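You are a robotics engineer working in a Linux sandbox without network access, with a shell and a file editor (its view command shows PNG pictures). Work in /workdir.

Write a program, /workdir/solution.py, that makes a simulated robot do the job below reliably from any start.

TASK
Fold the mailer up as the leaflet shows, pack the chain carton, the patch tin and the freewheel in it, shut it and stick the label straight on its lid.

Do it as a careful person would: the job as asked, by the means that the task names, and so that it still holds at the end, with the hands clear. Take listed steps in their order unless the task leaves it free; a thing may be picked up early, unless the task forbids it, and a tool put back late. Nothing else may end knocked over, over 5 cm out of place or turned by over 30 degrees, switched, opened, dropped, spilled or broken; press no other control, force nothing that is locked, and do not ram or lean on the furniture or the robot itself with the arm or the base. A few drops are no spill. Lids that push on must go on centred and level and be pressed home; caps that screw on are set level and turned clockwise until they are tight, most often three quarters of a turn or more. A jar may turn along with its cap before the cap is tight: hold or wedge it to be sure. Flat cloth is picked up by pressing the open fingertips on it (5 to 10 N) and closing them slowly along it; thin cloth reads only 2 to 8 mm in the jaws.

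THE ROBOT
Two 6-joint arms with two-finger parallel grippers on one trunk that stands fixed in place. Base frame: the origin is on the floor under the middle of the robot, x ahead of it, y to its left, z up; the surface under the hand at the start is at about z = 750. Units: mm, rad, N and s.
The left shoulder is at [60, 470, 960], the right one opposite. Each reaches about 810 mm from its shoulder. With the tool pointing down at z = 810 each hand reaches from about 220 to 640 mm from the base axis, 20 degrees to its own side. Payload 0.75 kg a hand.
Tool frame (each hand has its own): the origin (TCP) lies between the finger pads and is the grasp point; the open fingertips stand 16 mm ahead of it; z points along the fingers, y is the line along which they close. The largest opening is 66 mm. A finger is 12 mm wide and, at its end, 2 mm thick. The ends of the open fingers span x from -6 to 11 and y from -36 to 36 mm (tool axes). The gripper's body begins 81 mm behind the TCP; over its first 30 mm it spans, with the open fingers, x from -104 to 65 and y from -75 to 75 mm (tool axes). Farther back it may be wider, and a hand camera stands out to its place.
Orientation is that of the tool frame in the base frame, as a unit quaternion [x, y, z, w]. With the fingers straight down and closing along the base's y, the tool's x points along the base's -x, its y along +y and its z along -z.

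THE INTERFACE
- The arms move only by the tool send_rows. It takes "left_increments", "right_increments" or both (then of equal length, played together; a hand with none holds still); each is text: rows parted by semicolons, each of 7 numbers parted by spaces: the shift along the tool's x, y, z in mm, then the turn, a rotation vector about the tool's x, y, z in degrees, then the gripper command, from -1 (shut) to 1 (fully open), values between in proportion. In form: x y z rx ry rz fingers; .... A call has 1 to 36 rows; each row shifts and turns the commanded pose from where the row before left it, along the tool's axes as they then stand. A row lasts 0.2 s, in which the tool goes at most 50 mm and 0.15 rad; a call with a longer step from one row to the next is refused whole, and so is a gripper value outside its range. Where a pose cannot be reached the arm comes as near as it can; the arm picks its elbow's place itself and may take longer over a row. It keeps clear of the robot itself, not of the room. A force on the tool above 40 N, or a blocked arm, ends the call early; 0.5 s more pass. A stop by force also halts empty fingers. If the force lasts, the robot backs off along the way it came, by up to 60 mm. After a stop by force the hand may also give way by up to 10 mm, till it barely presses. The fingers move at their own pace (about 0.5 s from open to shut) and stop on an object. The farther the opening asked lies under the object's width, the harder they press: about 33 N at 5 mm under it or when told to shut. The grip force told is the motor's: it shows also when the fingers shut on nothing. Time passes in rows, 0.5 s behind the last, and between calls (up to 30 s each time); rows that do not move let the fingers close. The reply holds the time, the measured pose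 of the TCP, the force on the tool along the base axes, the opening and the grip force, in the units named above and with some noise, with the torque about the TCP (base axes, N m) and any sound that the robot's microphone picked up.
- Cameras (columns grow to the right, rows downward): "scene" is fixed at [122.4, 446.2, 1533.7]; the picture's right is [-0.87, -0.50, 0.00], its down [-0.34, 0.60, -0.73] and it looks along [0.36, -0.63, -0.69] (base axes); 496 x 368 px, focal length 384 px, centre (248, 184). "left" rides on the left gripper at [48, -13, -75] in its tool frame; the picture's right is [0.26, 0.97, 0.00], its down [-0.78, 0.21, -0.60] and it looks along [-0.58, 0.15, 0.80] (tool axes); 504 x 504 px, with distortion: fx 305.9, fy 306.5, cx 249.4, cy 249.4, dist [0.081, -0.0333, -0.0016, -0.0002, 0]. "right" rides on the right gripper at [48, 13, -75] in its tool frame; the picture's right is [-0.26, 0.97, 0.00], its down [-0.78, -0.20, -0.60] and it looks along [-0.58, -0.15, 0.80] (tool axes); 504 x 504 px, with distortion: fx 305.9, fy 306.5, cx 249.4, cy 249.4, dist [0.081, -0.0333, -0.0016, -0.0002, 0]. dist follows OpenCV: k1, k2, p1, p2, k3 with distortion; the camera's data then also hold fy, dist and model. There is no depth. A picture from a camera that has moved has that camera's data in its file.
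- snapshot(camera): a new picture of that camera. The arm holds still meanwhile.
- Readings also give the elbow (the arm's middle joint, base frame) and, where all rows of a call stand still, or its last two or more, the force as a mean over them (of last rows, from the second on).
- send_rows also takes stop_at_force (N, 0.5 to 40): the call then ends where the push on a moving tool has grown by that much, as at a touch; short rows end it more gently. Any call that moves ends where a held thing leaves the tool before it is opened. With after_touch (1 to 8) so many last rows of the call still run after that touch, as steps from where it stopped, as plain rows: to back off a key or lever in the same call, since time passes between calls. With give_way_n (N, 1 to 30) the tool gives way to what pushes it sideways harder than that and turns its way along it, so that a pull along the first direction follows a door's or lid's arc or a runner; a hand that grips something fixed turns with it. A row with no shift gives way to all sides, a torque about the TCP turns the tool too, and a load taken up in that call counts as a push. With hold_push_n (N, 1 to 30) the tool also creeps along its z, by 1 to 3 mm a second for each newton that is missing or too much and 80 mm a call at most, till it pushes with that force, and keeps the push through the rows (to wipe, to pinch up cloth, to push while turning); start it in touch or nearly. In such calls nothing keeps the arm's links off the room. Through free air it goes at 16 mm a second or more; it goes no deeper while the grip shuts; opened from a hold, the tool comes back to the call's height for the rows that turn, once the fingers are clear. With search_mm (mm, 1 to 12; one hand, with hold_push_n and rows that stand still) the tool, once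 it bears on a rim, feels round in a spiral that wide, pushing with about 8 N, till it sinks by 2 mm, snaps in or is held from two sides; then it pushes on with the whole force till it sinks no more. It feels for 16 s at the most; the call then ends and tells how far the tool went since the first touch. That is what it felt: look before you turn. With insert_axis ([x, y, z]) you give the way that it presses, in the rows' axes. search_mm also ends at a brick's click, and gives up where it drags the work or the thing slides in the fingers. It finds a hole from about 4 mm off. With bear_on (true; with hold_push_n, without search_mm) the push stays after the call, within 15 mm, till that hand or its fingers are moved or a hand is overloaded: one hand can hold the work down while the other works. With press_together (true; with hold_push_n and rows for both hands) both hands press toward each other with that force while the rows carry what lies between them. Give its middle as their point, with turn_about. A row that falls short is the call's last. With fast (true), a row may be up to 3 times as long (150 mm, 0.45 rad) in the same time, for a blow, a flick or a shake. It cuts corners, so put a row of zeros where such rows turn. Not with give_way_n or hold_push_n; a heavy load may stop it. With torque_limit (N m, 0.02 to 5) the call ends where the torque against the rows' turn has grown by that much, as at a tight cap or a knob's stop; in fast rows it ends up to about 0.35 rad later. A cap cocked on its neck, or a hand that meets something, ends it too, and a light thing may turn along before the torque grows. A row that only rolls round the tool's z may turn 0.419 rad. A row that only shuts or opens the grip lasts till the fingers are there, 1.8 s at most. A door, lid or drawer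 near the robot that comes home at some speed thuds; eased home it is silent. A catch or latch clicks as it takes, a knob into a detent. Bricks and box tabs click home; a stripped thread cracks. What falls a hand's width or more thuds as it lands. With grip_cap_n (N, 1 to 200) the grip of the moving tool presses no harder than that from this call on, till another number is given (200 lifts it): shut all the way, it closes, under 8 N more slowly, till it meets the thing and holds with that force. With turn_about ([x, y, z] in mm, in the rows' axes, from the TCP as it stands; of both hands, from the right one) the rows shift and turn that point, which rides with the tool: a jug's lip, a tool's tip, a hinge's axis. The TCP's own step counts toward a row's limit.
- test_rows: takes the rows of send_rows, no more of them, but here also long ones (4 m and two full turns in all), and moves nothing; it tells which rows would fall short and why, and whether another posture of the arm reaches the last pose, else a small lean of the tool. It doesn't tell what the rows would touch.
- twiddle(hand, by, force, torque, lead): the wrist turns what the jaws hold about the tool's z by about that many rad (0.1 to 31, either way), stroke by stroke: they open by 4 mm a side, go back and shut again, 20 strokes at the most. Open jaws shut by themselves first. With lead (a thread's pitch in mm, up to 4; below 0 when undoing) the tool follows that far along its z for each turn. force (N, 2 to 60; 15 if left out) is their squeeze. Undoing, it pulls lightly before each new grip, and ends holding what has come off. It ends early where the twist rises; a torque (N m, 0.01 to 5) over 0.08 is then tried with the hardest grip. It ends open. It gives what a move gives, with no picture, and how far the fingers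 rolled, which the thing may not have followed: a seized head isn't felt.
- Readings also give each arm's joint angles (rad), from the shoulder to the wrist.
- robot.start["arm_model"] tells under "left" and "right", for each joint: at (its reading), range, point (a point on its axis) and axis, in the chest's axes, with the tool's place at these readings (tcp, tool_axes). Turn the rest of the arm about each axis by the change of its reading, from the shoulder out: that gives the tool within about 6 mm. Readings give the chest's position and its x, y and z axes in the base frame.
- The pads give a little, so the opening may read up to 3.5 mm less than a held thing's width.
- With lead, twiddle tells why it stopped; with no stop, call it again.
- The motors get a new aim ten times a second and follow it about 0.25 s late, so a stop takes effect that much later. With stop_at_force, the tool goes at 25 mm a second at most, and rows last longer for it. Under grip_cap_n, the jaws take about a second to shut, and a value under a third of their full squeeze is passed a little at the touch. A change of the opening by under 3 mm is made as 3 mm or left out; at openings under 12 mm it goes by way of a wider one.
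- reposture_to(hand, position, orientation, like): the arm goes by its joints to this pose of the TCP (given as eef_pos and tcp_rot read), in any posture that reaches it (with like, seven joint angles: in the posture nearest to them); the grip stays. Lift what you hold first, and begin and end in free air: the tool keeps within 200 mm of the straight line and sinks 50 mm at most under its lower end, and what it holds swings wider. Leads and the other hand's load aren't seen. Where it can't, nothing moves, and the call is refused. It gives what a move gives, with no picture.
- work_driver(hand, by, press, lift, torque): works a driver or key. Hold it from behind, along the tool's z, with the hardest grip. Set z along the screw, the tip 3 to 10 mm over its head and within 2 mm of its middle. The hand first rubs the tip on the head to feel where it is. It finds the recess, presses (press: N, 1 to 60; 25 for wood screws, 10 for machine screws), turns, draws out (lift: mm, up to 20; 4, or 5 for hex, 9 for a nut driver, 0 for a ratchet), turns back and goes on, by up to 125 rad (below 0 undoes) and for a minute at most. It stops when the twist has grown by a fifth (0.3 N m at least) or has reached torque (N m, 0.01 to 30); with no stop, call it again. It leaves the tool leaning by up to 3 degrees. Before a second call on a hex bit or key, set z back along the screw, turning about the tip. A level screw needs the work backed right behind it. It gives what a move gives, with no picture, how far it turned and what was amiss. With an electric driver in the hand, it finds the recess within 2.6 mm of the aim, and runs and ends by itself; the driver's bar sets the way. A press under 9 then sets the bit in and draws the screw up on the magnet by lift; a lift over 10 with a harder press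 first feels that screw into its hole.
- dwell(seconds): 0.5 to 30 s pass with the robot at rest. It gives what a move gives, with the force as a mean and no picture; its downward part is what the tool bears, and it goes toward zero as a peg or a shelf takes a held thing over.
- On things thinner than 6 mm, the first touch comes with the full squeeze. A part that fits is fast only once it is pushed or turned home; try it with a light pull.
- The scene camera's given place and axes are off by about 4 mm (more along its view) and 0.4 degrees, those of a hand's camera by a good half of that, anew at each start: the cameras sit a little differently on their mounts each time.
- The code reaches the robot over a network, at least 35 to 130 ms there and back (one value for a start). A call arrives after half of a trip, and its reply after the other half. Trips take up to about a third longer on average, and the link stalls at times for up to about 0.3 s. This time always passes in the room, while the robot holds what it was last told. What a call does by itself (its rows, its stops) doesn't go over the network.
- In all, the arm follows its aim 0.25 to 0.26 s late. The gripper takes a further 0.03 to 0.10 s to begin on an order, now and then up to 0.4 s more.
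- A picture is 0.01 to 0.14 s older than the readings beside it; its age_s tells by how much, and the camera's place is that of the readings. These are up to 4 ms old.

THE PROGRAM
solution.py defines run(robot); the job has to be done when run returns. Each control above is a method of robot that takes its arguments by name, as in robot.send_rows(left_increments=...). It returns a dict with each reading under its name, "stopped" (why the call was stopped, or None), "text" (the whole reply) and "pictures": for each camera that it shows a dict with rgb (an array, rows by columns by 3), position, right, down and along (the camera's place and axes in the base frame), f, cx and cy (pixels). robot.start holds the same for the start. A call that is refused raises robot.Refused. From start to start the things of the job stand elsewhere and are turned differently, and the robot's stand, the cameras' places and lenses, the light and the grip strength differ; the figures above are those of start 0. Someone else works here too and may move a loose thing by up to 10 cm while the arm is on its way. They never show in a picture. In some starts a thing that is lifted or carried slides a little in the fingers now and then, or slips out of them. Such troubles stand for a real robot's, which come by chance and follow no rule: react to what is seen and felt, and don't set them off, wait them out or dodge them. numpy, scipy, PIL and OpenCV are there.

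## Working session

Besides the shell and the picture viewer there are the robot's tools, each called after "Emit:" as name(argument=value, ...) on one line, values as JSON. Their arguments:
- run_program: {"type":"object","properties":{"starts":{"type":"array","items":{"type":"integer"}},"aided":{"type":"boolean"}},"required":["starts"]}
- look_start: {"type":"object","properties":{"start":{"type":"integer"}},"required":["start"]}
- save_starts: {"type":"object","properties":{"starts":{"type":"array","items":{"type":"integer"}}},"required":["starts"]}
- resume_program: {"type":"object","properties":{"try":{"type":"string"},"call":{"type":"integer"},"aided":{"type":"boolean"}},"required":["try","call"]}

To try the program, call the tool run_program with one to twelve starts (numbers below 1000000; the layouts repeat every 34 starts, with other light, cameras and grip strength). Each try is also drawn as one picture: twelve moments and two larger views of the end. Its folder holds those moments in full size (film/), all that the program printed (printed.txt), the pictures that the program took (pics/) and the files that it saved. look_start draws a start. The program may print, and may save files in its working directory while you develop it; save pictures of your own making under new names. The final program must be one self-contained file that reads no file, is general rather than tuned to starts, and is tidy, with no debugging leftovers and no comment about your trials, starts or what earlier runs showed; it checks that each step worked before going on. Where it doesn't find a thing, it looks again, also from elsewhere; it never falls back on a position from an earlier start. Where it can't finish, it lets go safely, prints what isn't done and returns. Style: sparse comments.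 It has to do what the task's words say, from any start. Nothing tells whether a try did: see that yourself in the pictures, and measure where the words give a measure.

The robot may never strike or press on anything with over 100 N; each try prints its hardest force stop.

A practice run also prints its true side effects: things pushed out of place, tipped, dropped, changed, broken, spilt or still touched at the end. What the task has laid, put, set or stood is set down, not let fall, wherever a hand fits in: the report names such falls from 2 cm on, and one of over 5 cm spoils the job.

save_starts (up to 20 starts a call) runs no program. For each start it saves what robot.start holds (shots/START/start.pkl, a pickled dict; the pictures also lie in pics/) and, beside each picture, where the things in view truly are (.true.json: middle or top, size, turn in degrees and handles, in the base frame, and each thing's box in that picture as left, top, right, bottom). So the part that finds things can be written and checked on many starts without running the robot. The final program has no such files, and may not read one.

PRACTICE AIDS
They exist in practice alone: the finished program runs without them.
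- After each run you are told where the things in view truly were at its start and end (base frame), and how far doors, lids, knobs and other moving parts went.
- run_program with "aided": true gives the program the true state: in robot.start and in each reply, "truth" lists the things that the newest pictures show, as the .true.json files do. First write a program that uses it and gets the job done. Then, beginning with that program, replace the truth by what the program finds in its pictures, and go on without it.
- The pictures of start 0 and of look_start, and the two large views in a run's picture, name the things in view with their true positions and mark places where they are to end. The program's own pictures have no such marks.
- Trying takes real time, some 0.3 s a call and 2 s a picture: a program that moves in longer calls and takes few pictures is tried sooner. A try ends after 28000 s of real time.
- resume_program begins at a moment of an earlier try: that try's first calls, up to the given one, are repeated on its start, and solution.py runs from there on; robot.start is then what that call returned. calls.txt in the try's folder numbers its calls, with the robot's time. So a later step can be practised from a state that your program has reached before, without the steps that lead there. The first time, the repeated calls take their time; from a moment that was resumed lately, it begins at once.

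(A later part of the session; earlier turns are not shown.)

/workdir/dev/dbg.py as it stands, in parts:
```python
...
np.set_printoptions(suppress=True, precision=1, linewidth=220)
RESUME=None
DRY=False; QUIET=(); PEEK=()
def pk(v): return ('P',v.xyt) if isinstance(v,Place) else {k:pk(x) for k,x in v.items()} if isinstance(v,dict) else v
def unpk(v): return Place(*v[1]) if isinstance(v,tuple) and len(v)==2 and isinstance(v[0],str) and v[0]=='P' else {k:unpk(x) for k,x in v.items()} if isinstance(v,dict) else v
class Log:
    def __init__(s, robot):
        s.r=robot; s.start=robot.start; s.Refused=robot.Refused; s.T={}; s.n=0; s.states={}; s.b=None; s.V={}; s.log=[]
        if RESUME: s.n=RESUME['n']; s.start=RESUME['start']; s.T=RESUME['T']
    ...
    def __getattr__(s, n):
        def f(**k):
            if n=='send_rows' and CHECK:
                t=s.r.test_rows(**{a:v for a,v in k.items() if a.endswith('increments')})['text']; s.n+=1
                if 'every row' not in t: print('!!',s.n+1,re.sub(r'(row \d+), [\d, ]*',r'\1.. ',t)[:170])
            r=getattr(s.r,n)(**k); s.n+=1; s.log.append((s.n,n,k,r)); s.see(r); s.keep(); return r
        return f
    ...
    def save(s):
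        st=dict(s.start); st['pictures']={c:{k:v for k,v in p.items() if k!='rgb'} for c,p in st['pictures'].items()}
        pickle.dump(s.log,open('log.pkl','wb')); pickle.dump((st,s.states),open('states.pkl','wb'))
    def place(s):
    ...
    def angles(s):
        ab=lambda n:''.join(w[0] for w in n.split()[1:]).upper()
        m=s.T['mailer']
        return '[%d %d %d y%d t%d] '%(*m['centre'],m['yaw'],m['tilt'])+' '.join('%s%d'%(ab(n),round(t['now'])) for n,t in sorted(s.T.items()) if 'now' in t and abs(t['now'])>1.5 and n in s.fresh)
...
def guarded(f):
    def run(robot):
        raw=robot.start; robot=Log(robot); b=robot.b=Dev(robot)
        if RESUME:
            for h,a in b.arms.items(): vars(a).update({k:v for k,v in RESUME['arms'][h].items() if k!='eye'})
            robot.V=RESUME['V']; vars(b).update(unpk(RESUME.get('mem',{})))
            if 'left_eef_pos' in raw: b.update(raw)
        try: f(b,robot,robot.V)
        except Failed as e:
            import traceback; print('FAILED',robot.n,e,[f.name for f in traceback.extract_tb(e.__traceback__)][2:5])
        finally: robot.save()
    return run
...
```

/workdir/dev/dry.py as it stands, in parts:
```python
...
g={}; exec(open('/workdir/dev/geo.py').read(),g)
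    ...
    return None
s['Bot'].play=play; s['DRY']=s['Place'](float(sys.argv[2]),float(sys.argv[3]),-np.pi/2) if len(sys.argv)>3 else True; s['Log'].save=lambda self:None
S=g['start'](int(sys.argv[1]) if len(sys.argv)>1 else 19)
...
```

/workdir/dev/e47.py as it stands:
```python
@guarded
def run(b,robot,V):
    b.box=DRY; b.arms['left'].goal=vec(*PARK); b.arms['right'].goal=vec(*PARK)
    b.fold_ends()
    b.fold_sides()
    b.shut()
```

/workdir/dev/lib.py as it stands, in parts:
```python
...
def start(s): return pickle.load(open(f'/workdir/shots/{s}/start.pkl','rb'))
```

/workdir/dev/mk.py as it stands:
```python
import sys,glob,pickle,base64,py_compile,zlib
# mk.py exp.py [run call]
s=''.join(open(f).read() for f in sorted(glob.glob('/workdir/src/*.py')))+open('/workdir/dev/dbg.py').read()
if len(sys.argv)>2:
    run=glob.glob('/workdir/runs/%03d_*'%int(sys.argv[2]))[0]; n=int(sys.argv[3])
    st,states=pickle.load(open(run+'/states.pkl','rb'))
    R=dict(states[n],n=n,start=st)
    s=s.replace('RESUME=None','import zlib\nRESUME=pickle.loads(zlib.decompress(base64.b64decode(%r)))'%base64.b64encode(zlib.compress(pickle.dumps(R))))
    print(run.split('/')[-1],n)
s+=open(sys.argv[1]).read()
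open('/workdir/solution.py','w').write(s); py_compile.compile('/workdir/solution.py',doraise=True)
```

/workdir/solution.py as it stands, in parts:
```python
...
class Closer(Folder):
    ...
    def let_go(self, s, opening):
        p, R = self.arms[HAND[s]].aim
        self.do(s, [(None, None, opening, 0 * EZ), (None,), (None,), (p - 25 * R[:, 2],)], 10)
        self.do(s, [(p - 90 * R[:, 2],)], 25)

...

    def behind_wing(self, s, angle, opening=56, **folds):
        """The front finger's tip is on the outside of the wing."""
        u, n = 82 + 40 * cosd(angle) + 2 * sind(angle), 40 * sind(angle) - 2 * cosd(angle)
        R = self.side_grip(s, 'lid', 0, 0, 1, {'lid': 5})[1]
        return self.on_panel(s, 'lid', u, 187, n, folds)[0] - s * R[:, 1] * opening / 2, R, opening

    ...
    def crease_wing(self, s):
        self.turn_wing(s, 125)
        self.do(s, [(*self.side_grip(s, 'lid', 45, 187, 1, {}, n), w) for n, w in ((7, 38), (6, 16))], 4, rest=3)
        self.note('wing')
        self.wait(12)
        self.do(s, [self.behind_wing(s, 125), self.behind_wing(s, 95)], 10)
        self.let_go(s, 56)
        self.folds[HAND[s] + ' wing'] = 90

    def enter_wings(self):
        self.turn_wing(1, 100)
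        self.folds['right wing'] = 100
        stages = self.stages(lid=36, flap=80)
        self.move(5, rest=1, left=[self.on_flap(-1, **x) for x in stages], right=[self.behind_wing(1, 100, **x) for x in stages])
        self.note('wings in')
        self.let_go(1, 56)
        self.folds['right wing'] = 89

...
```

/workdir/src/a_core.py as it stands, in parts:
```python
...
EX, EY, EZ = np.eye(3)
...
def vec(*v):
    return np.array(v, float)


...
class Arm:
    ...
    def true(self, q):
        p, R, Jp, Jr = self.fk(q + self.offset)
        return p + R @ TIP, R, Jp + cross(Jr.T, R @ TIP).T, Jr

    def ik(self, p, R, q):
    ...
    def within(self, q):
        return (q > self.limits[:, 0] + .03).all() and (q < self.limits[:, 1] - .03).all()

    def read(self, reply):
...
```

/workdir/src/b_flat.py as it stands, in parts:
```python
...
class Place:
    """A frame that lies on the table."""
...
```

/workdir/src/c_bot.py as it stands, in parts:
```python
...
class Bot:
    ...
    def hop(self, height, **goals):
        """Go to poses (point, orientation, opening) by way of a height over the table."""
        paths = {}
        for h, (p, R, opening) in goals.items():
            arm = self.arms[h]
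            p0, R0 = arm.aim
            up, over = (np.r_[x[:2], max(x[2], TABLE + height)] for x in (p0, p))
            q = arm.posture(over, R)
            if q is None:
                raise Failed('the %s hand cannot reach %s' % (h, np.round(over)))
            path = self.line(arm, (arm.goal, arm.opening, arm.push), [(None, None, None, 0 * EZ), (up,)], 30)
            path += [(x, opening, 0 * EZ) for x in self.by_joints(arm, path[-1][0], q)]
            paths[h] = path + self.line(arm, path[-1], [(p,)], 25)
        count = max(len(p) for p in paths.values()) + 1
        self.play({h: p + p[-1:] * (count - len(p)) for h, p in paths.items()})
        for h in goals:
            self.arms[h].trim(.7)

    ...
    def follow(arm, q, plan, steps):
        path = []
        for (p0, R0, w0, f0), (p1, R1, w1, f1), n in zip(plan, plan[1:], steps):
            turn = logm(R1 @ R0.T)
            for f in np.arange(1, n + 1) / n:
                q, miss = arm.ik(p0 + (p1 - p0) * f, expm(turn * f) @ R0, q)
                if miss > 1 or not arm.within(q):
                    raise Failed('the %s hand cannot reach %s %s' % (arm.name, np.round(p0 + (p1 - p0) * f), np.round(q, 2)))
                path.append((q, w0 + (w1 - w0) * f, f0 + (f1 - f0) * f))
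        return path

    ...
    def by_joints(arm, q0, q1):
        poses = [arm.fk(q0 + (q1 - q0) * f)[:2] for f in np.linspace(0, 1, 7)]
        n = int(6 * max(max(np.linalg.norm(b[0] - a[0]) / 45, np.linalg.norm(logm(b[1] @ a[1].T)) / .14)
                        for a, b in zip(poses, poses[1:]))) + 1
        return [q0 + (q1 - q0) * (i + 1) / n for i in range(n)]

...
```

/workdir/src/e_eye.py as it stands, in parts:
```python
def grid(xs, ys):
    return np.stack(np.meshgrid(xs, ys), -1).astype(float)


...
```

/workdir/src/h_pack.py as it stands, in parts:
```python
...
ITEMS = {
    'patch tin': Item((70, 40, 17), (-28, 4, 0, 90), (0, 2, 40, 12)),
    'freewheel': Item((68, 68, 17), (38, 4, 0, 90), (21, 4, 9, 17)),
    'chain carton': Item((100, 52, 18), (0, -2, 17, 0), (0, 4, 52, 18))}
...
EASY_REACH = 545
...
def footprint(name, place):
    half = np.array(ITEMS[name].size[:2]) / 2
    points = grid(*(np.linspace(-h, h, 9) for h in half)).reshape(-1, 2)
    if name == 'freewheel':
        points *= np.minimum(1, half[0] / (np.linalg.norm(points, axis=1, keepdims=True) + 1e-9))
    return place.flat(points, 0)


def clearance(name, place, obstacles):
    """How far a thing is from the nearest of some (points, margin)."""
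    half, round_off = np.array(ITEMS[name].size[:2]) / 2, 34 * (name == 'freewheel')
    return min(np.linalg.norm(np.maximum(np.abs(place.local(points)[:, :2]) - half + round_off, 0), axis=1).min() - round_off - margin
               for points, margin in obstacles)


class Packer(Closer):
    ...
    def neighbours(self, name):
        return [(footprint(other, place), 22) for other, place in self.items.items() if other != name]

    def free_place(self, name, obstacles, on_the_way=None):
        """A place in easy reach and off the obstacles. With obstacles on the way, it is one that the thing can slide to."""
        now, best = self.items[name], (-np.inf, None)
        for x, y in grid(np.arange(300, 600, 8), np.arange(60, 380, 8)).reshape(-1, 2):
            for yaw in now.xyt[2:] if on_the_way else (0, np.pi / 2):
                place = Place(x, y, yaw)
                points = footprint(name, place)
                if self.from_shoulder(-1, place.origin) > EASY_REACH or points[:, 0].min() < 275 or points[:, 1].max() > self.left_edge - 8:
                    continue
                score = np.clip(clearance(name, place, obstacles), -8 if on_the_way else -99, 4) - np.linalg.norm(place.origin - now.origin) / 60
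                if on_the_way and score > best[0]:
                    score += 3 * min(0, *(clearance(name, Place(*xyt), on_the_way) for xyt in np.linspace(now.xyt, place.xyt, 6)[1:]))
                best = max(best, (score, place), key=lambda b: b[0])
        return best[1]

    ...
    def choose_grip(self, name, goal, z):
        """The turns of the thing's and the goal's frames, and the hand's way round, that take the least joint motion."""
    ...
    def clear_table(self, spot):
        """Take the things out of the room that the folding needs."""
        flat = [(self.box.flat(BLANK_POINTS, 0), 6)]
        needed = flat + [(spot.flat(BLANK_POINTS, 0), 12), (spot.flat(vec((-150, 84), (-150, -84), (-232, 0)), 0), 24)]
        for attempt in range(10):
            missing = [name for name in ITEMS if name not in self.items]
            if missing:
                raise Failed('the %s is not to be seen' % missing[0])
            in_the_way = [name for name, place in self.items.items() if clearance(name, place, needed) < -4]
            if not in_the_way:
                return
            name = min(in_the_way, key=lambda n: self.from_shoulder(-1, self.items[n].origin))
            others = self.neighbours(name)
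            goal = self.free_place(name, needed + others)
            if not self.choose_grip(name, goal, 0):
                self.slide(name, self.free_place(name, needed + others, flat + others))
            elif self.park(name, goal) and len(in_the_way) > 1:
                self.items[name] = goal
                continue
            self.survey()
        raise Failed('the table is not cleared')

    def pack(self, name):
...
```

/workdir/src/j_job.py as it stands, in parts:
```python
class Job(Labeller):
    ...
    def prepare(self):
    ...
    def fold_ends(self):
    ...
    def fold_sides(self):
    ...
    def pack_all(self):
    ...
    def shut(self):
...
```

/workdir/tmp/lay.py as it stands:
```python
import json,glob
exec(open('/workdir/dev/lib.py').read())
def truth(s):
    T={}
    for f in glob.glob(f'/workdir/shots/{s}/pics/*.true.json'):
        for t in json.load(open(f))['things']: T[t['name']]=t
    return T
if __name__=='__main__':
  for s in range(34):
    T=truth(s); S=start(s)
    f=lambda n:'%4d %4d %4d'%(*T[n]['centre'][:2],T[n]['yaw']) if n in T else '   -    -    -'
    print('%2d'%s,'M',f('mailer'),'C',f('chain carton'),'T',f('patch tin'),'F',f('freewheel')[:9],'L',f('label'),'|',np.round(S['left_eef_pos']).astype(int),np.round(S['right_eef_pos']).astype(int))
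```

```bash
cd /workdir; python - <<'E'
s=open('/workdir/src/g_lid.py').read()
s=s.replace("{'lid': -6})[1]","{'lid': -3})[1]").replace("def behind_wing(self, s, angle, opening=56, **folds)","def behind_wing(self, s, angle, **folds)")
s=s.replace("- s * R[:, 1] * opening / 2, R, opening","- s * R[:, 1] * 31, R, 62").replace("self.let_go(s, 56)","self.let_go(s, 62)").replace("self.let_go(1, 56)","self.let_go(1, 62)")
open('/workdir/src/g_lid.py','w').write(s)
s=open('/workdir/src/c_bot.py').read()
s=s.replace("""                if miss > 1 or not arm.within(q):""","""                q[5] -= np.clip(q[5] - np.clip(q[5], *arm.limits[5] + [.04, -.04]), -.12, .12)
                if miss > 1 or not arm.within(q):""")
open('/workdir/src/c_bot.py','w').write(s)
s=open('/workdir/dev/dry.py').read()
s=s.replace("float(sys.argv[3]),-np.pi/2)","float(sys.argv[3]),np.radians(float(sys.argv[4]) if len(sys.argv)>4 else -90))")
open('/workdir/dev/dry.py','w').write(s)
E
python dev/mk.py dev/e47.py; for p in "368 -32 -87" "328 -18 -93" "328 -32 -87" "368 -18 -93"; do echo == $p; python dev/dry.py 19 $p | grep -E "FAIL|slab|EXC| -[2-9]"; done
cat > dev/e48.py <<'E'
QUIET=('closed','pried','side','curl','low','squeezed','pinched','turned','over','down','guide','stood','pinch','free','push','wing','tuck','pressed','ear over','stop','eased','raise','upright')
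@guarded
def run(b,robot,V):
    b.prepare()
    b.fold_ends()
    b.fold_sides()
    b.pack_all()
    b.shut()
E
python dev/mk.py dev/e48.py
cat > tmp/t4.py <<'E'
exec(open('/workdir/tmp/lay.py').read().split("if __name__")[0])
import time
for s in range(34):
    T=truth(s)
    class R0: start=start(s)
    b=Job(R0); b.box=Place(*T['mailer']['centre'][:2],np.radians(T['mailer']['yaw'])); b.left_edge=max(293,max(T[n]['centre'][1] for n in ITEMS)+60)
    b.items={n:Place(*T[n]['centre'][:2],np.radians(T[n]['yaw'])) for n in ITEMS}; o=[]; t0=time.time()
    b.survey=lambda:None
    def park(n,g):
        o.append('%s>%d,%d,%d'%(n[0],*g.xyt[:2],g.xyt[2]*57.3)); b.items[n]=g; return b.choose_grip(n,g,0)
    def slide(n,g): o.append('%s~%d,%d'%(n[0],*g.xyt[:2])); b.items[n]=g
    b.park,b.slide=park,slide; spot=Place(350,-25,-np.pi/2)
    try: b.clear_table(spot)
    except Failed as e: o.append(str(e))
    b.box=spot; o.append('|')
    b.take=lambda *a:o.append('ok') or 1/0
    for n in ITEMS:
        for i in range(3):
            try: b.pack(n)
            except ZeroDivisionError: break
        del b.items[n]
    print(s,*o,'%.0fs'%(time.time()-t0))
E
python tmp/t4.py
```

```text
== 368 -32 -87
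DRY b.shut() | self.reach(1, (p - 50 * R[:, 2], R -> r:f-|flap -3 r:f-|lid -3
== 328 -18 -93
DRY b.fold_sides() | self.do(s, [(p,), (None, None, Non -> r:d405|slab 1 r:rail|right inner 4
DRY b.fold_sides() | self.do(s, [(*self.about_back(grip -> r:d405|slab 1 r:rail|right inner 4 l:rail|r:rail 11
DRY b.fold_sides() | self.do(s, [(self.about_back(grip, -> r:d405|slab 1 l:d405|slab 2 r:rail|right inner 4
DRY b.fold_sides() | self.do(1, [(None, None, None, 0 * -> r:d405|slab 1 l:cam|left wing 2 l:cam|lid 3
DRY b.fold_sides() | self.reach(s, (self.at(s, 90, -30, -> l:cam|left wing -0 l:cam|lid 1
== 328 -32 -87
DRY b.fold_ends() | self.reach(s, (tip(start) + self.t -> l:f-|front -1 l:rail|slab 2
DRY b.fold_ends() | self.do(s, [(tip(a), None, None, s -> l:rail|slab -19
DRY b.fold_sides() | self.reach(s, (self.at(s, 90, -30, -> l:cam|left wing -0 l:cam|lid 1
DRY b.shut() | self.reach(1, (p - 50 * R[:, 2], R -> r:f-|flap -4 r:f-|lid -3
== 368 -18 -93
DRY b.shut() | self.reach(1, (p - 50 * R[:, 2], R -> r:f-|lid -5
0 c>452,204,90 p~548,228 f~452,92 f>316,244,0 f>316,244,0 f>316,244,0 f>316,244,0 f>316,244,0 f>316,244,0 f>316,244,0 the table is not cleared | ok ok ok 8s
1 p>476,244,90 f>396,244,0 | ok ok ok 1s
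2 c>340,268,0 f>508,164,0 | ok ok ok 3s
3 p>444,204,90 f>524,188,0 | ok ok ok 2s
4 f>332,268,0 c>524,188,90 | ok ok ok 1s
5 f>420,244,0 p>484,164,90 | ok ok ok 1s
6 f>452,188,0 c>540,212,90 | p~396,260 ok ok ok 1s
7 f>420,244,0 p~452,92 p>324,260,0 | ok ok ok 1s
8 f>412,244,0 p>316,260,0 | ok ok ok 1s
9 c>452,204,90 | ok ok ok 0s
10 f>364,268,0 p~500,156 | ok ok ok 1s
11 f>452,204,0 c>540,212,90 | ok ok ok 1s
12 p>316,260,0 f>420,244,0 | ok ok ok 1s
13 f>388,244,0 f>388,244,0 f>388,244,0 f>388,244,0 f>388,244,0 f>388,244,0 f>388,244,0 f>388,244,0 f>388,244,0 f>388,244,0 the table is not cleared | ok ok ok 7s
14 f>500,156,0 | ok ok ok 2s
15 f>316,260,0 c~508,164 | ok ok ok 2s
16 p>372,260,0 | ok ok ok 1s
17 f>444,220,0 c>532,204,90 | ok ok ok 1s
18 p>412,236,0 c>516,172,0 | ok ok ok 1s
19 p>444,212,90 | ok ok ok 1s
20 f>316,260,0 c>428,244,0 p>476,172,0 | ok ok ok 2s
21 f>420,244,0 p>324,260,0 | ok ok ok 1s
22 f>452,188,0 p>380,260,0 | ok ok ok 1s
23 f>420,244,0 p>316,260,0 c>516,172,0 | ok ok ok 2s
24 f>420,244,0 c>516,172,0 | p~460,100 ok ok ok 2s
25 f>420,244,0 p>484,164,90 c~548,228 | ok ok ok 2s
26 f>316,260,0 c>476,180,0 | ok ok ok 1s
27 c>364,268,0 p~516,172 | ok ok ok 1s
28 p>300,252,90 c>508,172,0 | ok ok ok 1s
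29 f>388,260,0 | ok ok ok 1s
30 f>364,300,0 c>444,220,90 | ok ok ok 1s
31 f>420,244,0 c>444,84,0 c>444,84,0 c>444,84,0 c>444,84,0 c>444,84,0 c>444,84,0 c>444,84,0 c>444,84,0 c>444,84,0 the table is not cleared | ok ok ok 3s
32 f>420,244,0 p>500,212,90 c>444,84,0 c>444,84,0 c>444,84,0 c>444,84,0 c>444,84,0 c>444,84,0 c>444,84,0 c>444,84,0 the table is not cleared | ok ok ok 3s
33 c>476,180,0 | ok ok ok 1s
```

```bash
cd /workdir; python - <<'E'
s=open('/workdir/src/h_pack.py').read()
a=s.index("        for x, y in grid(np.arange(300"); b=s.index("                if on_the_way and score")
s=s[:a]+'''        for x, y in grid(np.arange(300, 610, 8), np.arange(60, 380, 8)).reshape(-1, 2):
            out = vec(x, y) - self.arms['left'].points[0, :2]
            radial = np.arctan2(out[1], out[0])
            for yaw in now.xyt[2:] if on_the_way else (0, np.pi / 2, radial):
                place = Place(x, y, yaw)
                points = footprint(name, place)
                reach = EASY_REACH + 45 * (1 if name == 'freewheel' else max(np.cos(2 * (yaw - radial)), 0))
                if np.linalg.norm(out) > reach or points[:, 0].min() < 275 or points[:, 1].max() > min(self.left_edge - 9, 320):
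                    continue
                score = np.clip(clearance(name, place, obstacles), -8 if on_the_way else -99, 3) + points[:, 1].min() / 40 + x / 200
                score -= np.linalg.norm(place.origin - now.origin) / (25 if on_the_way else 400)
'''+s[b:]
open('/workdir/src/h_pack.py','w').write(s)
E
sed -i 's/spot=Place(350,-25/spot=Place(365 if b.box.xyt[0]>320 else 335,-25/' tmp/t4.py; python tmp/t4.py | cut -c1-150
```

```text
0 c>588,252,0 p~508,164 f~316,244 | ok ok ok 3s
1 p>540,260,0 f>444,244,-30 | ok ok ok 1s
2 c>604,292,0 f>356,284,-32 | ok ok ok 2s
3 p>604,300,0 f>508,284,-22 | ok ok ok 2s
4 f>604,268,-20 c>356,276,0 | ok ok ok 3s
5 f>516,244,-26 p>420,260,0 | ok ok ok 2s
6 f>556,268,-22 c>444,276,0 | p~516,180 ok ok ok 3s
7 f>604,244,-22 p~444,172 | ok ok ok 4s
8 f>604,244,-22 p>412,260,0 | ok ok ok 4s
9 c>516,268,0 | ok ok ok 1s
10 f>388,284,-29 p~532,172 | ok ok ok 2s
11 f>604,284,-18 c>492,292,0 | ok ok ok 3s
12 p>476,260,0 f>380,244,-35 | ok ok ok 2s
13 f>316,244,-41 | ok ok ok 2s
14 f>532,284,-21 | ok ok ok 2s
15 f>604,284,-18 c~556,172 | ok ok ok 3s
16 f>484,244,-28 p>388,260,0 | ok ok ok 2s
17 f>604,284,-18 c>492,292,0 | ok ok ok 3s
18 p>604,300,0 c>492,292,0 | ok ok ok 1s
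19 p>500,300,0 | ok ok ok 1s
20 f>604,260,-21 c>492,268,0 p>380,276,0 | ok ok ok 4s
21 f>428,244,-31 p>332,260,0 | ok ok ok 2s
22 f>476,244,-28 p>380,260,0 | ok ok ok 2s
23 p>596,260,0 c>484,252,0 | ok ok ok 2s
24 c>588,252,0 p~556,164 | ok ok ok 2s
25 f>604,244,-22 p>508,260,0 c~484,164 | ok ok ok 4s
26 f>460,276,-25 c>348,284,0 | ok ok ok 2s
27 c>604,276,0 p~524,188 | ok ok ok 2s
28 p>604,300,0 c>516,268,90 | ok ok ok 2s
29 f>604,284,-18 | ok ok ok 3s
30 f>604,284,-18 c>492,292,0 | ok ok ok 3s
31 f>428,244,-31 c>332,252,0 c>332,252,0 c>332,252,0 c>332,252,0 c>332,252,0 c>332,252,0 c>332,252,0 c>332,252,0 c>332,252,0 the table is not cleared 
32 f>604,244,-22 p>508,260,0 c>500,188,0 | ok ok ok 4s
33 c>492,268,0 | ok ok ok 1s
```

```bash
cd /workdir; python - <<'E'
s=open('/workdir/src/h_pack.py').read()
s=s.replace('''            others = self.neighbours(name)
            goal = self.free_place(name, needed + others)
            if not self.choose_grip''','''            goal = self.free_place(name, needed + self.neighbours(name))
            if clearance(name, goal, needed + self.neighbours(name)) < -3:
                name = min((n for n in ITEMS if n != name), key=lambda n: footprint(n, self.items[n])[:, 1].min() + 999 * (n in in_the_way))
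                goal = self.free_place(name, needed + self.neighbours(name))
            others = self.neighbours(name)
            if not self.choose_grip''')
s=s.replace("            elif self.park(name, goal) and len(in_the_way) > 1:","            elif self.park(name, goal) and in_the_way != [name]:")
open('/workdir/src/h_pack.py','w').write(s)
s=open('/workdir/src/c_bot.py').read()
s=s.replace('''            path += [(x, opening, 0 * EZ) for x in self.by_joints(arm, path[-1][0], q)]
''','''            for x in self.by_joints(arm, path[-1][0], q):
                at, axes = arm.true(x)[:2]
                path.append((arm.ik(at + EZ * max(min(up[2], over[2]) - at[2], 0), axes, x)[0], opening, 0 * EZ))
''')
open('/workdir/src/c_bot.py','w').write(s)
s=open('/workdir/dev/dbg.py').read()
s=s.replace("RESUME=None\n","RESUME=None\nimport builtins\nNOTES=[]\ndef print(*a,**k):\n    t=' '.join(map(str,a)); NOTES.append(t)\n    if DRY or t.startswith(('FAILED','END','!!')): builtins.print(t[:300])\n",1)
s=s.replace("        pickle.dump(s.log,open('log.pkl','wb'));","        open('notes.txt','w').write('\\n'.join(NOTES)+'\\n')\n        pickle.dump(s.log,open('log.pkl','wb'));")
s=s.replace("        finally: robot.save()","        finally: print('END',robot.n,b.reply['clock'],robot.angles() if 'mailer' in robot.T else ''); robot.save()")
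s=s.replace("s.log.append((s.n,n,k,r))","s.log.append((s.n,n,k,r if n=='snapshot' else {a:v for a,v in r.items() if a!='pictures'}))")
open('/workdir/dev/dbg.py','w').write(s)
E
python tmp/t4.py | cut -c1-150 | grep -E "^31|not"; sed -i 's/^QUIET=.*/QUIET=()/' dev/e48.py; python dev/mk.py dev/e48.py
```

```text
31 f>428,244,-31 p>596,260,0 c>548,188,0 | ok ok ok 3s
```

Emit:
run_program(starts=[19,12,0,7,31,26], aided=true)

```text
start 19: the program ran to its end; ended at 717 s after 244 calls; force stops 0; side effects: spares box left back ear is still touched; picture: runs/087_start19/film.png
truly, at the start (base frame, mm): mailer middle [372.0, -137.0, 751.0], turned -95.0 degrees; chain carton middle [560.0, 206.0, 759.0], turned 68.0 degrees; mailer inside top [376.0, -137.0, 753.0], turned -95.0 degrees; patch tin middle [429.0, 210.0, 758.0], turned 79.0 degrees; freewheel middle [348.0, 291.0, 758.0], turned 173.0 degrees; mailer left inner wall middle [390.0, 56.0, 751.0], turned to 0.0 degrees (shut 90.0, open 0.0); mailer left wall top middle [387.0, 22.0, 751.0], turned to 0.0 degrees (shut 90.0, open 0.0); mailer left outer wall middle [383.0, -13.0, 751.0], turned to -0.0 degrees (shut 90.0, open 0.0); mailer left front ear middle [296.0, -14.0, 751.0], turned to -0.0 degrees (shut 90.0, open 0.0); mailer front wall middle [284.0, -129.0, 751.0], turned to 0.0 degrees (shut 90.0, open 0.0); mailer right front ear middle [275.0, -243.0, 751.0], turned to -0.0 degrees (shut 90.0, open 0.0); mailer left back ear middle [469.0, -31.0, 751.0], turned to 0.0 degrees (shut 90.0, open 0.0); mailer right outer wall middle [360.0, -261.0, 751.0], turned to -0.0 degrees (shut 90.0, open 0.0); mailer back wall middle [460.0, -145.0, 751.0], turned to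 -0.0 degrees (shut 90.0, open 0.0); mailer right wall top middle [357.0, -296.0, 751.0], turned to 0.0 degrees (shut 90.0, open 0.0); mailer right back ear middle [447.0, -260.0, 751.0], turned to 0.0 degrees (shut 90.0, open 0.0)
truly, at the end (base frame, mm): mailer middle [370.0, -24.0, 752.0], turned -88.0 degrees; chain carton middle [560.0, 206.0, 759.0], turned 68.0 degrees; mailer inside top [374.0, -24.0, 754.0], turned -88.0 degrees; patch tin middle [498.0, 298.0, 758.0], turned 179.0 degrees; freewheel middle [348.0, 291.0, 758.0], turned 173.0 degrees; label middle [484.0, -493.0, 825.0], turned -111.0 degrees; mailer left back ear middle [397.0, 67.0, 781.0], turned to 90.4 degrees (shut 90.0, open 0.0); mailer left front ear middle [335.0, 65.0, 782.0], turned to 89.3 degrees (shut 90.0, open 0.0); mailer left outer wall middle [366.0, 101.0, 752.0], turned to 0.3 degrees (shut 90.0, open 0.0); mailer right lid wing middle [426.0, -127.0, 871.0], turned to 0.4 degrees (shut 90.0, open 0.0); mailer right front ear middle [341.0, -116.0, 783.0], turned to 86.6 degrees (shut 90.0, open 0.0); mailer right back ear middle [403.0, -114.0, 782.0], turned to 86.4 degrees (shut 90.0, open 0.0); mailer left wall top middle [365.0, 136.0, 752.0], turned to -0.1 degrees (shut 90.0, open 0.0); mailer left lid wing middle [419.0, 83.0, 870.0], turned to 0.4 degrees (shut 90.0, open 0.0); mailer right outer wall middle [374.0, -149.0, 753.0], turned to 0.1 degrees (shut 90.0, open 0.0); mailer back wall middle [425.0, -22.0, 784.0], turned to 91.9 degrees (shut 90.0, open 0.0)
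truly, parts that move: mailer left inner wall turns from 90 (shut) to 0 (open) degrees: 0 at the start, -0.1 to 0.1 on the way, -0 at the end; mailer left wall top turns from 90 (shut) to 0 (open) degrees: 0 at the start, -0.1 to 0 on the way, -0.1 at the end; mailer left outer wall turns from 90 (shut) to 0 (open) degrees: -0 at the start, -0.1 to 0.7 on the way, 0.3 at the end; mailer left front ear turns from 90 (shut) to 0 (open) degrees: -0 at the start, -44.6 to 151 on the way, 89.3 at the end; mailer front wall turns from 90 (shut) to 0 (open) degrees: 0 at the start, 0 to 149.6 on the way, 92.4 at the end; mailer right front ear turns from 90 (shut) to 0 (open) degrees: -0 at the start, -39 to 153.7 on the way, 86.6 at the end; mailer left back ear turns from 90 (shut) to 0 (open) degrees: 0 at the start, 0 to 172 on the way, 90.4 at the end; mailer right outer wall turns from 90 (shut) to 0 (open) degrees: -0 at the start, -0 to 7.8 on the way, 0.1 at the end
FAILED 244 the tabs do not click ['fold_sides', 'click_tabs']
END 244 717.4 [370 -24 752 y-88 t0] BW92 LBE90 LFE89 RBE86 RFE87

start 12: the program ran to its end; ended at 355 s after 142 calls; force stops 0; side effects: none; picture: runs/087_start12/film.png
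truly, at the start (base frame, mm): mailer middle [306.0, -210.0, 751.0], turned -58.0 degrees; chain carton middle [537.0, 195.0, 759.0], turned -149.0 degrees; mailer inside top [310.0, -207.0, 753.0], turned -58.0 degrees; patch tin middle [308.0, 220.0, 758.0], turned -173.0 degrees; freewheel middle [250.0, 81.0, 758.0], turned -179.0 degrees; label middle [311.0, -612.0, 825.0], turned -70.0 degrees; mailer left lid wing middle [399.0, -28.0, 751.0], turned to 0.0 degrees (shut 90.0, open 0.0); mailer left back ear middle [319.0, -66.0, 751.0], turned to 0.0 degrees (shut 90.0, open 0.0); mailer right back ear middle [440.0, -262.0, 751.0], turned to 0.0 degrees (shut 90.0, open 0.0); mailer right outer wall middle [372.0, -316.0, 751.0], turned to -0.0 degrees (shut 90.0, open 0.0); mailer right wall top middle [390.0, -345.0, 751.0], turned to 0.0 degrees (shut 90.0, open 0.0); mailer right inner wall middle [408.0, -375.0, 751.0], turned to 0.0 degrees (shut 90.0, open 0.0); mailer left wall top middle [222.0, -74.0, 751.0], turned to 0.0 degrees (shut 90.0, open 0.0); mailer left outer wall middle [240.0, -103.0, 751.0], turned to -0.0 degrees (shut 90.0, open 0.0); mailer left inner wall middle [204.0, -45.0, 751.0], turned to 0.0 degrees (shut 90.0, open 0.0); mailer lid middle [455.0, -118.0, 751.0], turned to -0.0 degrees (shut 90.0, open 0.0)
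truly, at the end (base frame, mm): mailer middle [306.0, -210.0, 751.0], turned -58.0 degrees; chain carton middle [537.0, 195.0, 759.0], turned -149.0 degrees; mailer inside top [310.0, -207.0, 753.0], turned -58.0 degrees; patch tin middle [475.0, 260.0, 758.0], turned -180.0 degrees; freewheel middle [266.0, 70.0, 758.0], turned 109.0 degrees; label middle [311.0, -612.0, 825.0], turned -70.0 degrees; mailer right wall top middle [390.0, -345.0, 751.0], turned to 0.0 degrees (shut 90.0, open 0.0); mailer right inner wall middle [408.0, -375.0, 751.0], turned to 0.0 degrees (shut 90.0, open 0.0); mailer right outer wall middle [372.0, -316.0, 751.0], turned to -0.0 degrees (shut 90.0, open 0.0); mailer right back ear middle [440.0, -262.0, 751.0], turned to 0.0 degrees (shut 90.0, open 0.0); mailer right front ear middle [293.0, -353.0, 751.0], turned to -0.0 degrees (shut 90.0, open 0.0); mailer right lid wing middle [510.0, -207.0, 751.0], turned to 0.0 degrees (shut 90.0, open 0.0); mailer back wall middle [381.0, -163.0, 751.0], turned to -0.0 degrees (shut 90.0, open 0.0); mailer front wall middle [232.0, -256.0, 751.0], turned to 0.0 degrees (shut 90.0, open 0.0); label feeder middle [349.0, -599.0, 787.0], turned -70.0 degrees; mailer lid middle [455.0, -118.0, 751.0], turned to -0.0 degrees (shut 90.0, open 0.0)
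truly, parts that move: mailer left lid wing turns from 90 (shut) to 0 (open) degrees: 0 at the start, 0 to 0 on the way, 0 at the end; mailer left back ear turns from 90 (shut) to 0 (open) degrees: 0 at the start, 0 to 0 on the way, 0 at the end; mailer right back ear turns from 90 (shut) to 0 (open) degrees: 0 at the start, 0 to 0 on the way, 0 at the end; mailer right outer wall turns from 90 (shut) to 0 (open) degrees: -0 at the start, -0 to -0 on the way, -0 at the end; mailer right wall top turns from 90 (shut) to 0 (open) degrees: 0 at the start, 0 to 0 on the way, 0 at the end; mailer right inner wall turns from 90 (shut) to 0 (open) degrees: 0 at the start, 0 to 0 on the way, 0 at the end; mailer left wall top turns from 90 (shut) to 0 (open) degrees: 0 at the start, 0 to 0 on the way, 0 at the end; mailer left outer wall turns from 90 (shut) to 0 (open) degrees: -0 at the start, -0 to -0 on the way, -0 at the end
FAILED 142 the table is not cleared ['prepare', 'clear_table']
END 142 354.8 [306 -210 751 y-58 t0]

start 0: the program ran to its end; ended at 893 s after 309 calls; force stops 0; side effects: spares box right side is still touched; spares box right inner is still touched; picture: runs/087_start0/film.png
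truly, at the start (base frame, mm): mailer middle [432.0, -256.0, 751.0], turned -90.0 degrees; chain carton middle [341.0, 152.0, 759.0], turned -83.0 degrees; mailer inside top [436.0, -256.0, 753.0], turned -90.0 degrees; patch tin middle [535.0, 88.0, 758.0], turned 38.0 degrees; freewheel middle [519.0, -24.0, 758.0], turned 11.0 degrees; label middle [598.0, -476.0, 825.0], turned -91.0 degrees; mailer right front ear middle [345.0, -371.0, 751.0], turned to -0.0 degrees (shut 90.0, open 0.0); mailer right outer wall middle [432.0, -381.0, 751.0], turned to -0.0 degrees (shut 90.0, open 0.0); mailer front wall middle [344.0, -256.0, 751.0], turned to 0.0 degrees (shut 90.0, open 0.0); mailer right wall top middle [432.0, -416.0, 751.0], turned to 0.0 degrees (shut 90.0, open 0.0); mailer right inner wall middle [432.0, -450.0, 751.0], turned to 0.0 degrees (shut 90.0, open 0.0); mailer left inner wall middle [431.0, -62.0, 751.0], turned to 0.0 degrees (shut 90.0, open 0.0); mailer left front ear middle [345.0, -141.0, 751.0], turned to -0.0 degrees (shut 90.0, open 0.0); mailer right back ear middle [518.0, -371.0, 751.0], turned to 0.0 degrees (shut 90.0, open 0.0); mailer left wall top middle [431.0, -96.0, 751.0], turned to 0.0 degrees (shut 90.0, open 0.0); mailer back wall middle [520.0, -256.0, 751.0], turned to -0.0 degrees (shut 90.0, open 0.0)
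truly, at the end (base frame, mm): mailer middle [384.0, -23.0, 751.0], turned -88.0 degrees; chain carton middle [595.0, 256.0, 759.0], turned 178.0 degrees; mailer inside top [388.0, -23.0, 753.0], turned -88.0 degrees; patch tin middle [486.0, 263.0, 758.0], turned 0.0 degrees; freewheel middle [558.0, 160.0, 758.0], turned 5.0 degrees; label middle [598.0, -476.0, 825.0], turned -91.0 degrees; mailer right front ear middle [357.0, -114.0, 781.0], turned to 89.5 degrees (shut 90.0, open 0.0); mailer right wall top middle [388.0, -113.0, 814.0], turned to 91.9 degrees (shut 90.0, open 0.0); mailer right inner wall middle [388.0, -110.0, 783.0], turned to 88.6 degrees (shut 90.0, open 0.0); mailer right outer wall middle [388.0, -117.0, 783.0], turned to 89.7 degrees (shut 90.0, open 0.0); mailer left front ear middle [350.0, 65.0, 781.0], turned to 92.5 degrees (shut 90.0, open 0.0); mailer right back ear middle [421.0, -112.0, 783.0], turned to 89.5 degrees (shut 90.0, open 0.0); mailer left back ear middle [415.0, 69.0, 783.0], turned to 86.5 degrees (shut 90.0, open 0.0); mailer left lid wing middle [445.0, 84.0, 870.0], turned to 0.1 degrees (shut 90.0, open 0.0); mailer front wall middle [329.0, -25.0, 783.0], turned to 91.2 degrees (shut 90.0, open 0.0); mailer left outer wall middle [380.0, 102.0, 752.0], turned to 0.1 degrees (shut 90.0, open 0.0)
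truly, parts that move: mailer right front ear turns from 90 (shut) to 0 (open) degrees: -0 at the start, -41.4 to 152.6 on the way, 89.5 at the end; mailer right outer wall turns from 90 (shut) to 0 (open) degrees: -0 at the start, -0 to 90.6 on the way, 89.7 at the end; mailer front wall turns from 90 (shut) to 0 (open) degrees: 0 at the start, 0 to 150.2 on the way, 91.2 at the end; mailer right wall top turns from 90 (shut) to 0 (open) degrees: 0 at the start, -0.1 to 96.5 on the way, 91.9 at the end; mailer right inner wall turns from 90 (shut) to 0 (open) degrees: 0 at the start, -0.1 to 111.4 on the way, 88.6 at the end; mailer left inner wall turns from 90 (shut) to 0 (open) degrees: 0 at the start, 0 to 7.7 on the way, 0.2 at the end; mailer left front ear turns from 90 (shut) to 0 (open) degrees: -0 at the start, -46.4 to 155 on the way, 92.5 at the end; mailer right back ear turns from 90 (shut) to 0 (open) degrees: 0 at the start, -0.1 to 172 on the way, 89.5 at the end
FAILED 309 the tabs do not click ['fold_sides', 'click_tabs']
END 309 892.5 [384 -23 751 y-88 t0] FW91 LBE86 LFE92 RBE90 RFE90 RIW89 ROW90 RWT92

start 7: the program ran to its end; ended at 369 s after 146 calls; force stops 0; side effects: none; picture: runs/087_start7/film.png
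truly, at the start (base frame, mm): mailer middle [320.0, -212.0, 751.0], turned -122.0 degrees; chain carton middle [524.0, 204.0, 759.0], turned 116.0 degrees; mailer inside top [323.0, -214.0, 753.0], turned -122.0 degrees; patch tin middle [577.0, -25.0, 758.0], turned -35.0 degrees; freewheel middle [402.0, 127.0, 758.0], turned 2.0 degrees; label middle [458.0, -502.0, 825.0], turned -123.0 degrees; mailer left inner wall middle [424.0, -48.0, 751.0], turned to 0.0 degrees (shut 90.0, open 0.0); mailer left front ear middle [308.0, -69.0, 751.0], turned to -0.0 degrees (shut 90.0, open 0.0); mailer left wall top middle [405.0, -77.0, 751.0], turned to 0.0 degrees (shut 90.0, open 0.0); mailer left outer wall middle [387.0, -106.0, 751.0], turned to -0.0 degrees (shut 90.0, open 0.0); mailer back wall middle [395.0, -259.0, 751.0], turned to -0.0 degrees (shut 90.0, open 0.0); mailer left back ear middle [455.0, -161.0, 751.0], turned to 0.0 degrees (shut 90.0, open 0.0); mailer front wall middle [246.0, -165.0, 751.0], turned to 0.0 degrees (shut 90.0, open 0.0); mailer right back ear middle [332.0, -355.0, 751.0], turned to 0.0 degrees (shut 90.0, open 0.0); mailer lid middle [468.0, -305.0, 751.0], turned to -0.0 degrees (shut 90.0, open 0.0); mailer right outer wall middle [253.0, -318.0, 751.0], turned to -0.0 degrees (shut 90.0, open 0.0)
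truly, at the end (base frame, mm): mailer middle [320.0, -212.0, 751.0], turned -122.0 degrees; chain carton middle [524.0, 204.0, 759.0], turned 116.0 degrees; mailer inside top [323.0, -214.0, 753.0], turned -122.0 degrees; freewheel middle [359.0, 96.0, 758.0], turned -27.0 degrees; label middle [458.0, -502.0, 825.0], turned -123.0 degrees; mailer right lid wing middle [412.0, -394.0, 751.0], turned to 0.0 degrees (shut 90.0, open 0.0); mailer right back ear middle [332.0, -355.0, 751.0], turned to 0.0 degrees (shut 90.0, open 0.0); mailer lid middle [468.0, -305.0, 751.0], turned to -0.0 degrees (shut 90.0, open 0.0); mailer back wall middle [395.0, -259.0, 751.0], turned to -0.0 degrees (shut 90.0, open 0.0); mailer right outer wall middle [253.0, -318.0, 751.0], turned to -0.0 degrees (shut 90.0, open 0.0); mailer tuck flap middle [538.0, -349.0, 751.0], turned to -0.0 degrees (shut 90.0, open 0.0); label feeder middle [492.0, -524.0, 787.0], turned -123.0 degrees; mailer right wall top middle [235.0, -347.0, 751.0], turned to 0.0 degrees (shut 90.0, open 0.0); mailer right inner wall middle [217.0, -376.0, 751.0], turned to 0.0 degrees (shut 90.0, open 0.0); mailer left lid wing middle [524.0, -216.0, 751.0], turned to 0.0 degrees (shut 90.0, open 0.0); mailer left back ear middle [455.0, -161.0, 751.0], turned to 0.0 degrees (shut 90.0, open 0.0)
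truly, parts that move: mailer left inner wall turns from 90 (shut) to 0 (open) degrees: 0 at the start, 0 to 0 on the way, 0 at the end; mailer left front ear turns from 90 (shut) to 0 (open) degrees: -0 at the start, -0 to -0 on the way, -0 at the end; mailer left wall top turns from 90 (shut) to 0 (open) degrees: 0 at the start, 0 to 0 on the way, 0 at the end; mailer left outer wall turns from 90 (shut) to 0 (open) degrees: -0 at the start, -0 to -0 on the way, -0 at the end; mailer back wall turns from 90 (shut) to 0 (open) degrees: -0 at the start, -0 to -0 on the way, -0 at the end; mailer left back ear turns from 90 (shut) to 0 (open) degrees: 0 at the start, 0 to 0 on the way, 0 at the end; mailer front wall turns from 90 (shut) to 0 (open) degrees: 0 at the start, 0 to 0 on the way, 0 at the end; mailer right back ear turns from 90 (shut) to 0 (open) degrees: 0 at the start, 0 to 0 on the way, 0 at the end
FAILED 146 the table is not cleared ['prepare', 'clear_table']
END 146 368.6 [320 -212 751 y-122 t0]

start 31: the program ran to its end; ended at 372 s after 146 calls; force stops 0; side effects: none; picture: runs/087_start31/film.png
truly, at the start (base frame, mm): mailer middle [253.0, -145.0, 751.0], turned -99.0 degrees; chain carton middle [482.0, 60.0, 759.0], turned 132.0 degrees; mailer inside top [257.0, -145.0, 753.0], turned -99.0 degrees; patch tin middle [522.0, 202.0, 758.0], turned -163.0 degrees; freewheel middle [278.0, 139.0, 758.0], turned 103.0 degrees; label middle [443.0, -397.0, 825.0], turned -94.0 degrees; mailer left inner wall middle [284.0, 47.0, 751.0], turned to 0.0 degrees (shut 90.0, open 0.0); mailer left wall top middle [279.0, 13.0, 751.0], turned to 0.0 degrees (shut 90.0, open 0.0); mailer right back ear middle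 [320.0, -272.0, 751.0], turned to 0.0 degrees (shut 90.0, open 0.0); mailer left back ear middle [357.0, -45.0, 751.0], turned to 0.0 degrees (shut 90.0, open 0.0); mailer left outer wall middle [273.0, -21.0, 751.0], turned to -0.0 degrees (shut 90.0, open 0.0); mailer back wall middle [340.0, -159.0, 751.0], turned to -0.0 degrees (shut 90.0, open 0.0); mailer right lid wing middle [409.0, -277.0, 751.0], turned to 0.0 degrees (shut 90.0, open 0.0); mailer lid middle [425.0, -173.0, 751.0], turned to -0.0 degrees (shut 90.0, open 0.0); mailer right outer wall middle [233.0, -268.0, 751.0], turned to -0.0 degrees (shut 90.0, open 0.0); mailer left lid wing middle [442.0, -69.0, 751.0], turned to 0.0 degrees (shut 90.0, open 0.0)
truly, at the end (base frame, mm): mailer middle [253.0, -145.0, 751.0], turned -99.0 degrees; chain carton middle [482.0, 60.0, 759.0], turned 132.0 degrees; mailer inside top [257.0, -145.0, 753.0], turned -99.0 degrees; patch tin middle [522.0, 202.0, 758.0], turned -163.0 degrees; freewheel middle [232.0, 139.0, 758.0], turned 83.0 degrees; label middle [443.0, -397.0, 825.0], turned -94.0 degrees; label feeder middle [484.0, -400.0, 787.0], turned -94.0 degrees; mailer right lid wing middle [409.0, -277.0, 751.0], turned to 0.0 degrees (shut 90.0, open 0.0); mailer right back ear middle [320.0, -272.0, 751.0], turned to 0.0 degrees (shut 90.0, open 0.0); mailer right inner wall middle [222.0, -336.0, 751.0], turned to 0.0 degrees (shut 90.0, open 0.0); mailer right wall top middle [228.0, -303.0, 751.0], turned to 0.0 degrees (shut 90.0, open 0.0); mailer lid middle [425.0, -173.0, 751.0], turned to -0.0 degrees (shut 90.0, open 0.0); mailer right outer wall middle [233.0, -268.0, 751.0], turned to -0.0 degrees (shut 90.0, open 0.0); mailer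 back wall middle [340.0, -159.0, 751.0], turned to -0.0 degrees (shut 90.0, open 0.0); mailer tuck flap middle [507.0, -186.0, 751.0], turned to -0.0 degrees (shut 90.0, open 0.0); mailer right front ear middle [149.0, -244.0, 751.0], turned to -0.0 degrees (shut 90.0, open 0.0)
truly, parts that move: mailer left inner wall turns from 90 (shut) to 0 (open) degrees: 0 at the start, 0 to 0 on the way, 0 at the end; mailer left wall top turns from 90 (shut) to 0 (open) degrees: 0 at the start, 0 to 0 on the way, 0 at the end; mailer right back ear turns from 90 (shut) to 0 (open) degrees: 0 at the start, 0 to 0 on the way, 0 at the end; mailer left back ear turns from 90 (shut) to 0 (open) degrees: 0 at the start, 0 to 0 on the way, 0 at the end; mailer left outer wall turns from 90 (shut) to 0 (open) degrees: -0 at the start, -0 to -0 on the way, -0 at the end; mailer back wall turns from 90 (shut) to 0 (open) degrees: -0 at the start, -0 to -0 on the way, -0 at the end; mailer right lid wing turns from 90 (shut) to 0 (open) degrees: 0 at the start, 0 to 0 on the way, 0 at the end; mailer lid turns from 90 (shut) to 0 (open) degrees: -0 at the start, -0 to -0 on the way, -0 at the end
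FAILED 146 the table is not cleared ['prepare', 'clear_table']
END 146 371.6 [253 -145 751 y-99 t0]

start 26: the program ran to its end; ended at 859 s after 296 calls; force stops 0; side effects: spares box left back ear is still touched; picture: runs/087_start26/film.png
truly, at the start (base frame, mm): mailer middle [243.0, -110.0, 751.0], turned -75.0 degrees; chain carton middle [473.0, 103.0, 759.0], turned -89.0 degrees; mailer inside top [247.0, -109.0, 753.0], turned -75.0 degrees; patch tin middle [556.0, 261.0, 758.0], turned 48.0 degrees; freewheel middle [275.0, 197.0, 758.0], turned -154.0 degrees; label middle [509.0, -356.0, 825.0], turned -112.0 degrees; mailer left back ear middle [298.0, 23.0, 751.0], turned to 0.0 degrees (shut 90.0, open 0.0); mailer left lid wing middle [386.0, 36.0, 751.0], turned to 0.0 degrees (shut 90.0, open 0.0); mailer right back ear middle [356.0, -199.0, 751.0], turned to 0.0 degrees (shut 90.0, open 0.0); mailer right outer wall middle [275.0, -231.0, 751.0], turned to -0.0 degrees (shut 90.0, open 0.0); mailer left inner wall middle [194.0, 78.0, 751.0], turned to 0.0 degrees (shut 90.0, open 0.0); mailer back wall middle [328.0, -88.0, 751.0], turned to -0.0 degrees (shut 90.0, open 0.0); mailer left wall top middle [203.0, 45.0, 751.0], turned to 0.0 degrees (shut 90.0, open 0.0); mailer right wall top middle [283.0, -265.0, 751.0], turned to 0.0 degrees (shut 90.0, open 0.0); mailer left outer wall middle [211.0, 11.0, 751.0], turned to -0.0 degrees (shut 90.0, open 0.0); mailer right inner wall middle [292.0, -298.0, 751.0], turned to 0.0 degrees (shut 90.0, open 0.0)
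truly, at the end (base frame, mm): mailer middle [352.0, -26.0, 753.0], turned -90.0 degrees; chain carton middle [354.0, 290.0, 759.0], turned -180.0 degrees; mailer inside top [356.0, -26.0, 755.0], turned -90.0 degrees; patch tin middle [556.0, 261.0, 758.0], turned 48.0 degrees; freewheel middle [468.0, 278.0, 758.0], turned -176.0 degrees; label middle [509.0, -356.0, 825.0], turned -112.0 degrees; mailer left back ear middle [386.0, 64.0, 784.0], turned to 90.3 degrees (shut 90.0, open 0.0); mailer left front ear middle [319.0, 64.0, 783.0], turned to 91.1 degrees (shut 90.0, open 0.0); mailer left outer wall middle [353.0, 99.0, 751.0], turned to 1.0 degrees (shut 90.0, open 0.0); mailer right front ear middle [318.0, -117.0, 786.0], turned to 87.2 degrees (shut 90.0, open 0.0); mailer right back ear middle [386.0, -111.0, 786.0], turned to 101.8 degrees (shut 90.0, open 0.0); mailer right lid wing middle [417.0, -130.0, 873.0], turned to 0.6 degrees (shut 90.0, open 0.0); mailer left wall top middle [353.0, 134.0, 752.0], turned to -0.1 degrees (shut 90.0, open 0.0); mailer right outer wall middle [351.0, -151.0, 755.0], turned to 0.1 degrees (shut 90.0, open 0.0); mailer left lid wing middle [419.0, 81.0, 869.0], turned to 0.4 degrees (shut 90.0, open 0.0); mailer back wall middle [411.0, -26.0, 785.0], turned to 85.5 degrees (shut 90.0, open 0.0)
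truly, parts that move: mailer left back ear turns from 90 (shut) to 0 (open) degrees: 0 at the start, -0.1 to 172 on the way, 90.3 at the end; mailer left lid wing turns from 90 (shut) to 0 (open) degrees: 0 at the start, 0 to 0.5 on the way, 0.4 at the end; mailer right back ear turns from 90 (shut) to 0 (open) degrees: 0 at the start, -0.2 to 172 on the way, 101.8 at the end; mailer right outer wall turns from 90 (shut) to 0 (open) degrees: -0 at the start, -0 to 5.9 on the way, 0.1 at the end; mailer left inner wall turns from 90 (shut) to 0 (open) degrees: 0 at the start, 0 to 0.1 on the way, 0.1 at the end; mailer back wall turns from 90 (shut) to 0 (open) degrees: -0 at the start, -0 to 87.4 on the way, 85.5 at the end; mailer left wall top turns from 90 (shut) to 0 (open) degrees: 0 at the start, -0.1 to 0 on the way, -0.1 at the end; mailer right wall top turns from 90 (shut) to 0 (open) degrees: 0 at the start, -0.1 to 15.6 on the way, 3.8 at the end
FAILED 296 the tabs do not click ['fold_sides', 'click_tabs']
END 296 859.1 [352 -26 753 y-90 t1] BW86 LBE90 LFE91 RBE102 RFE87
```

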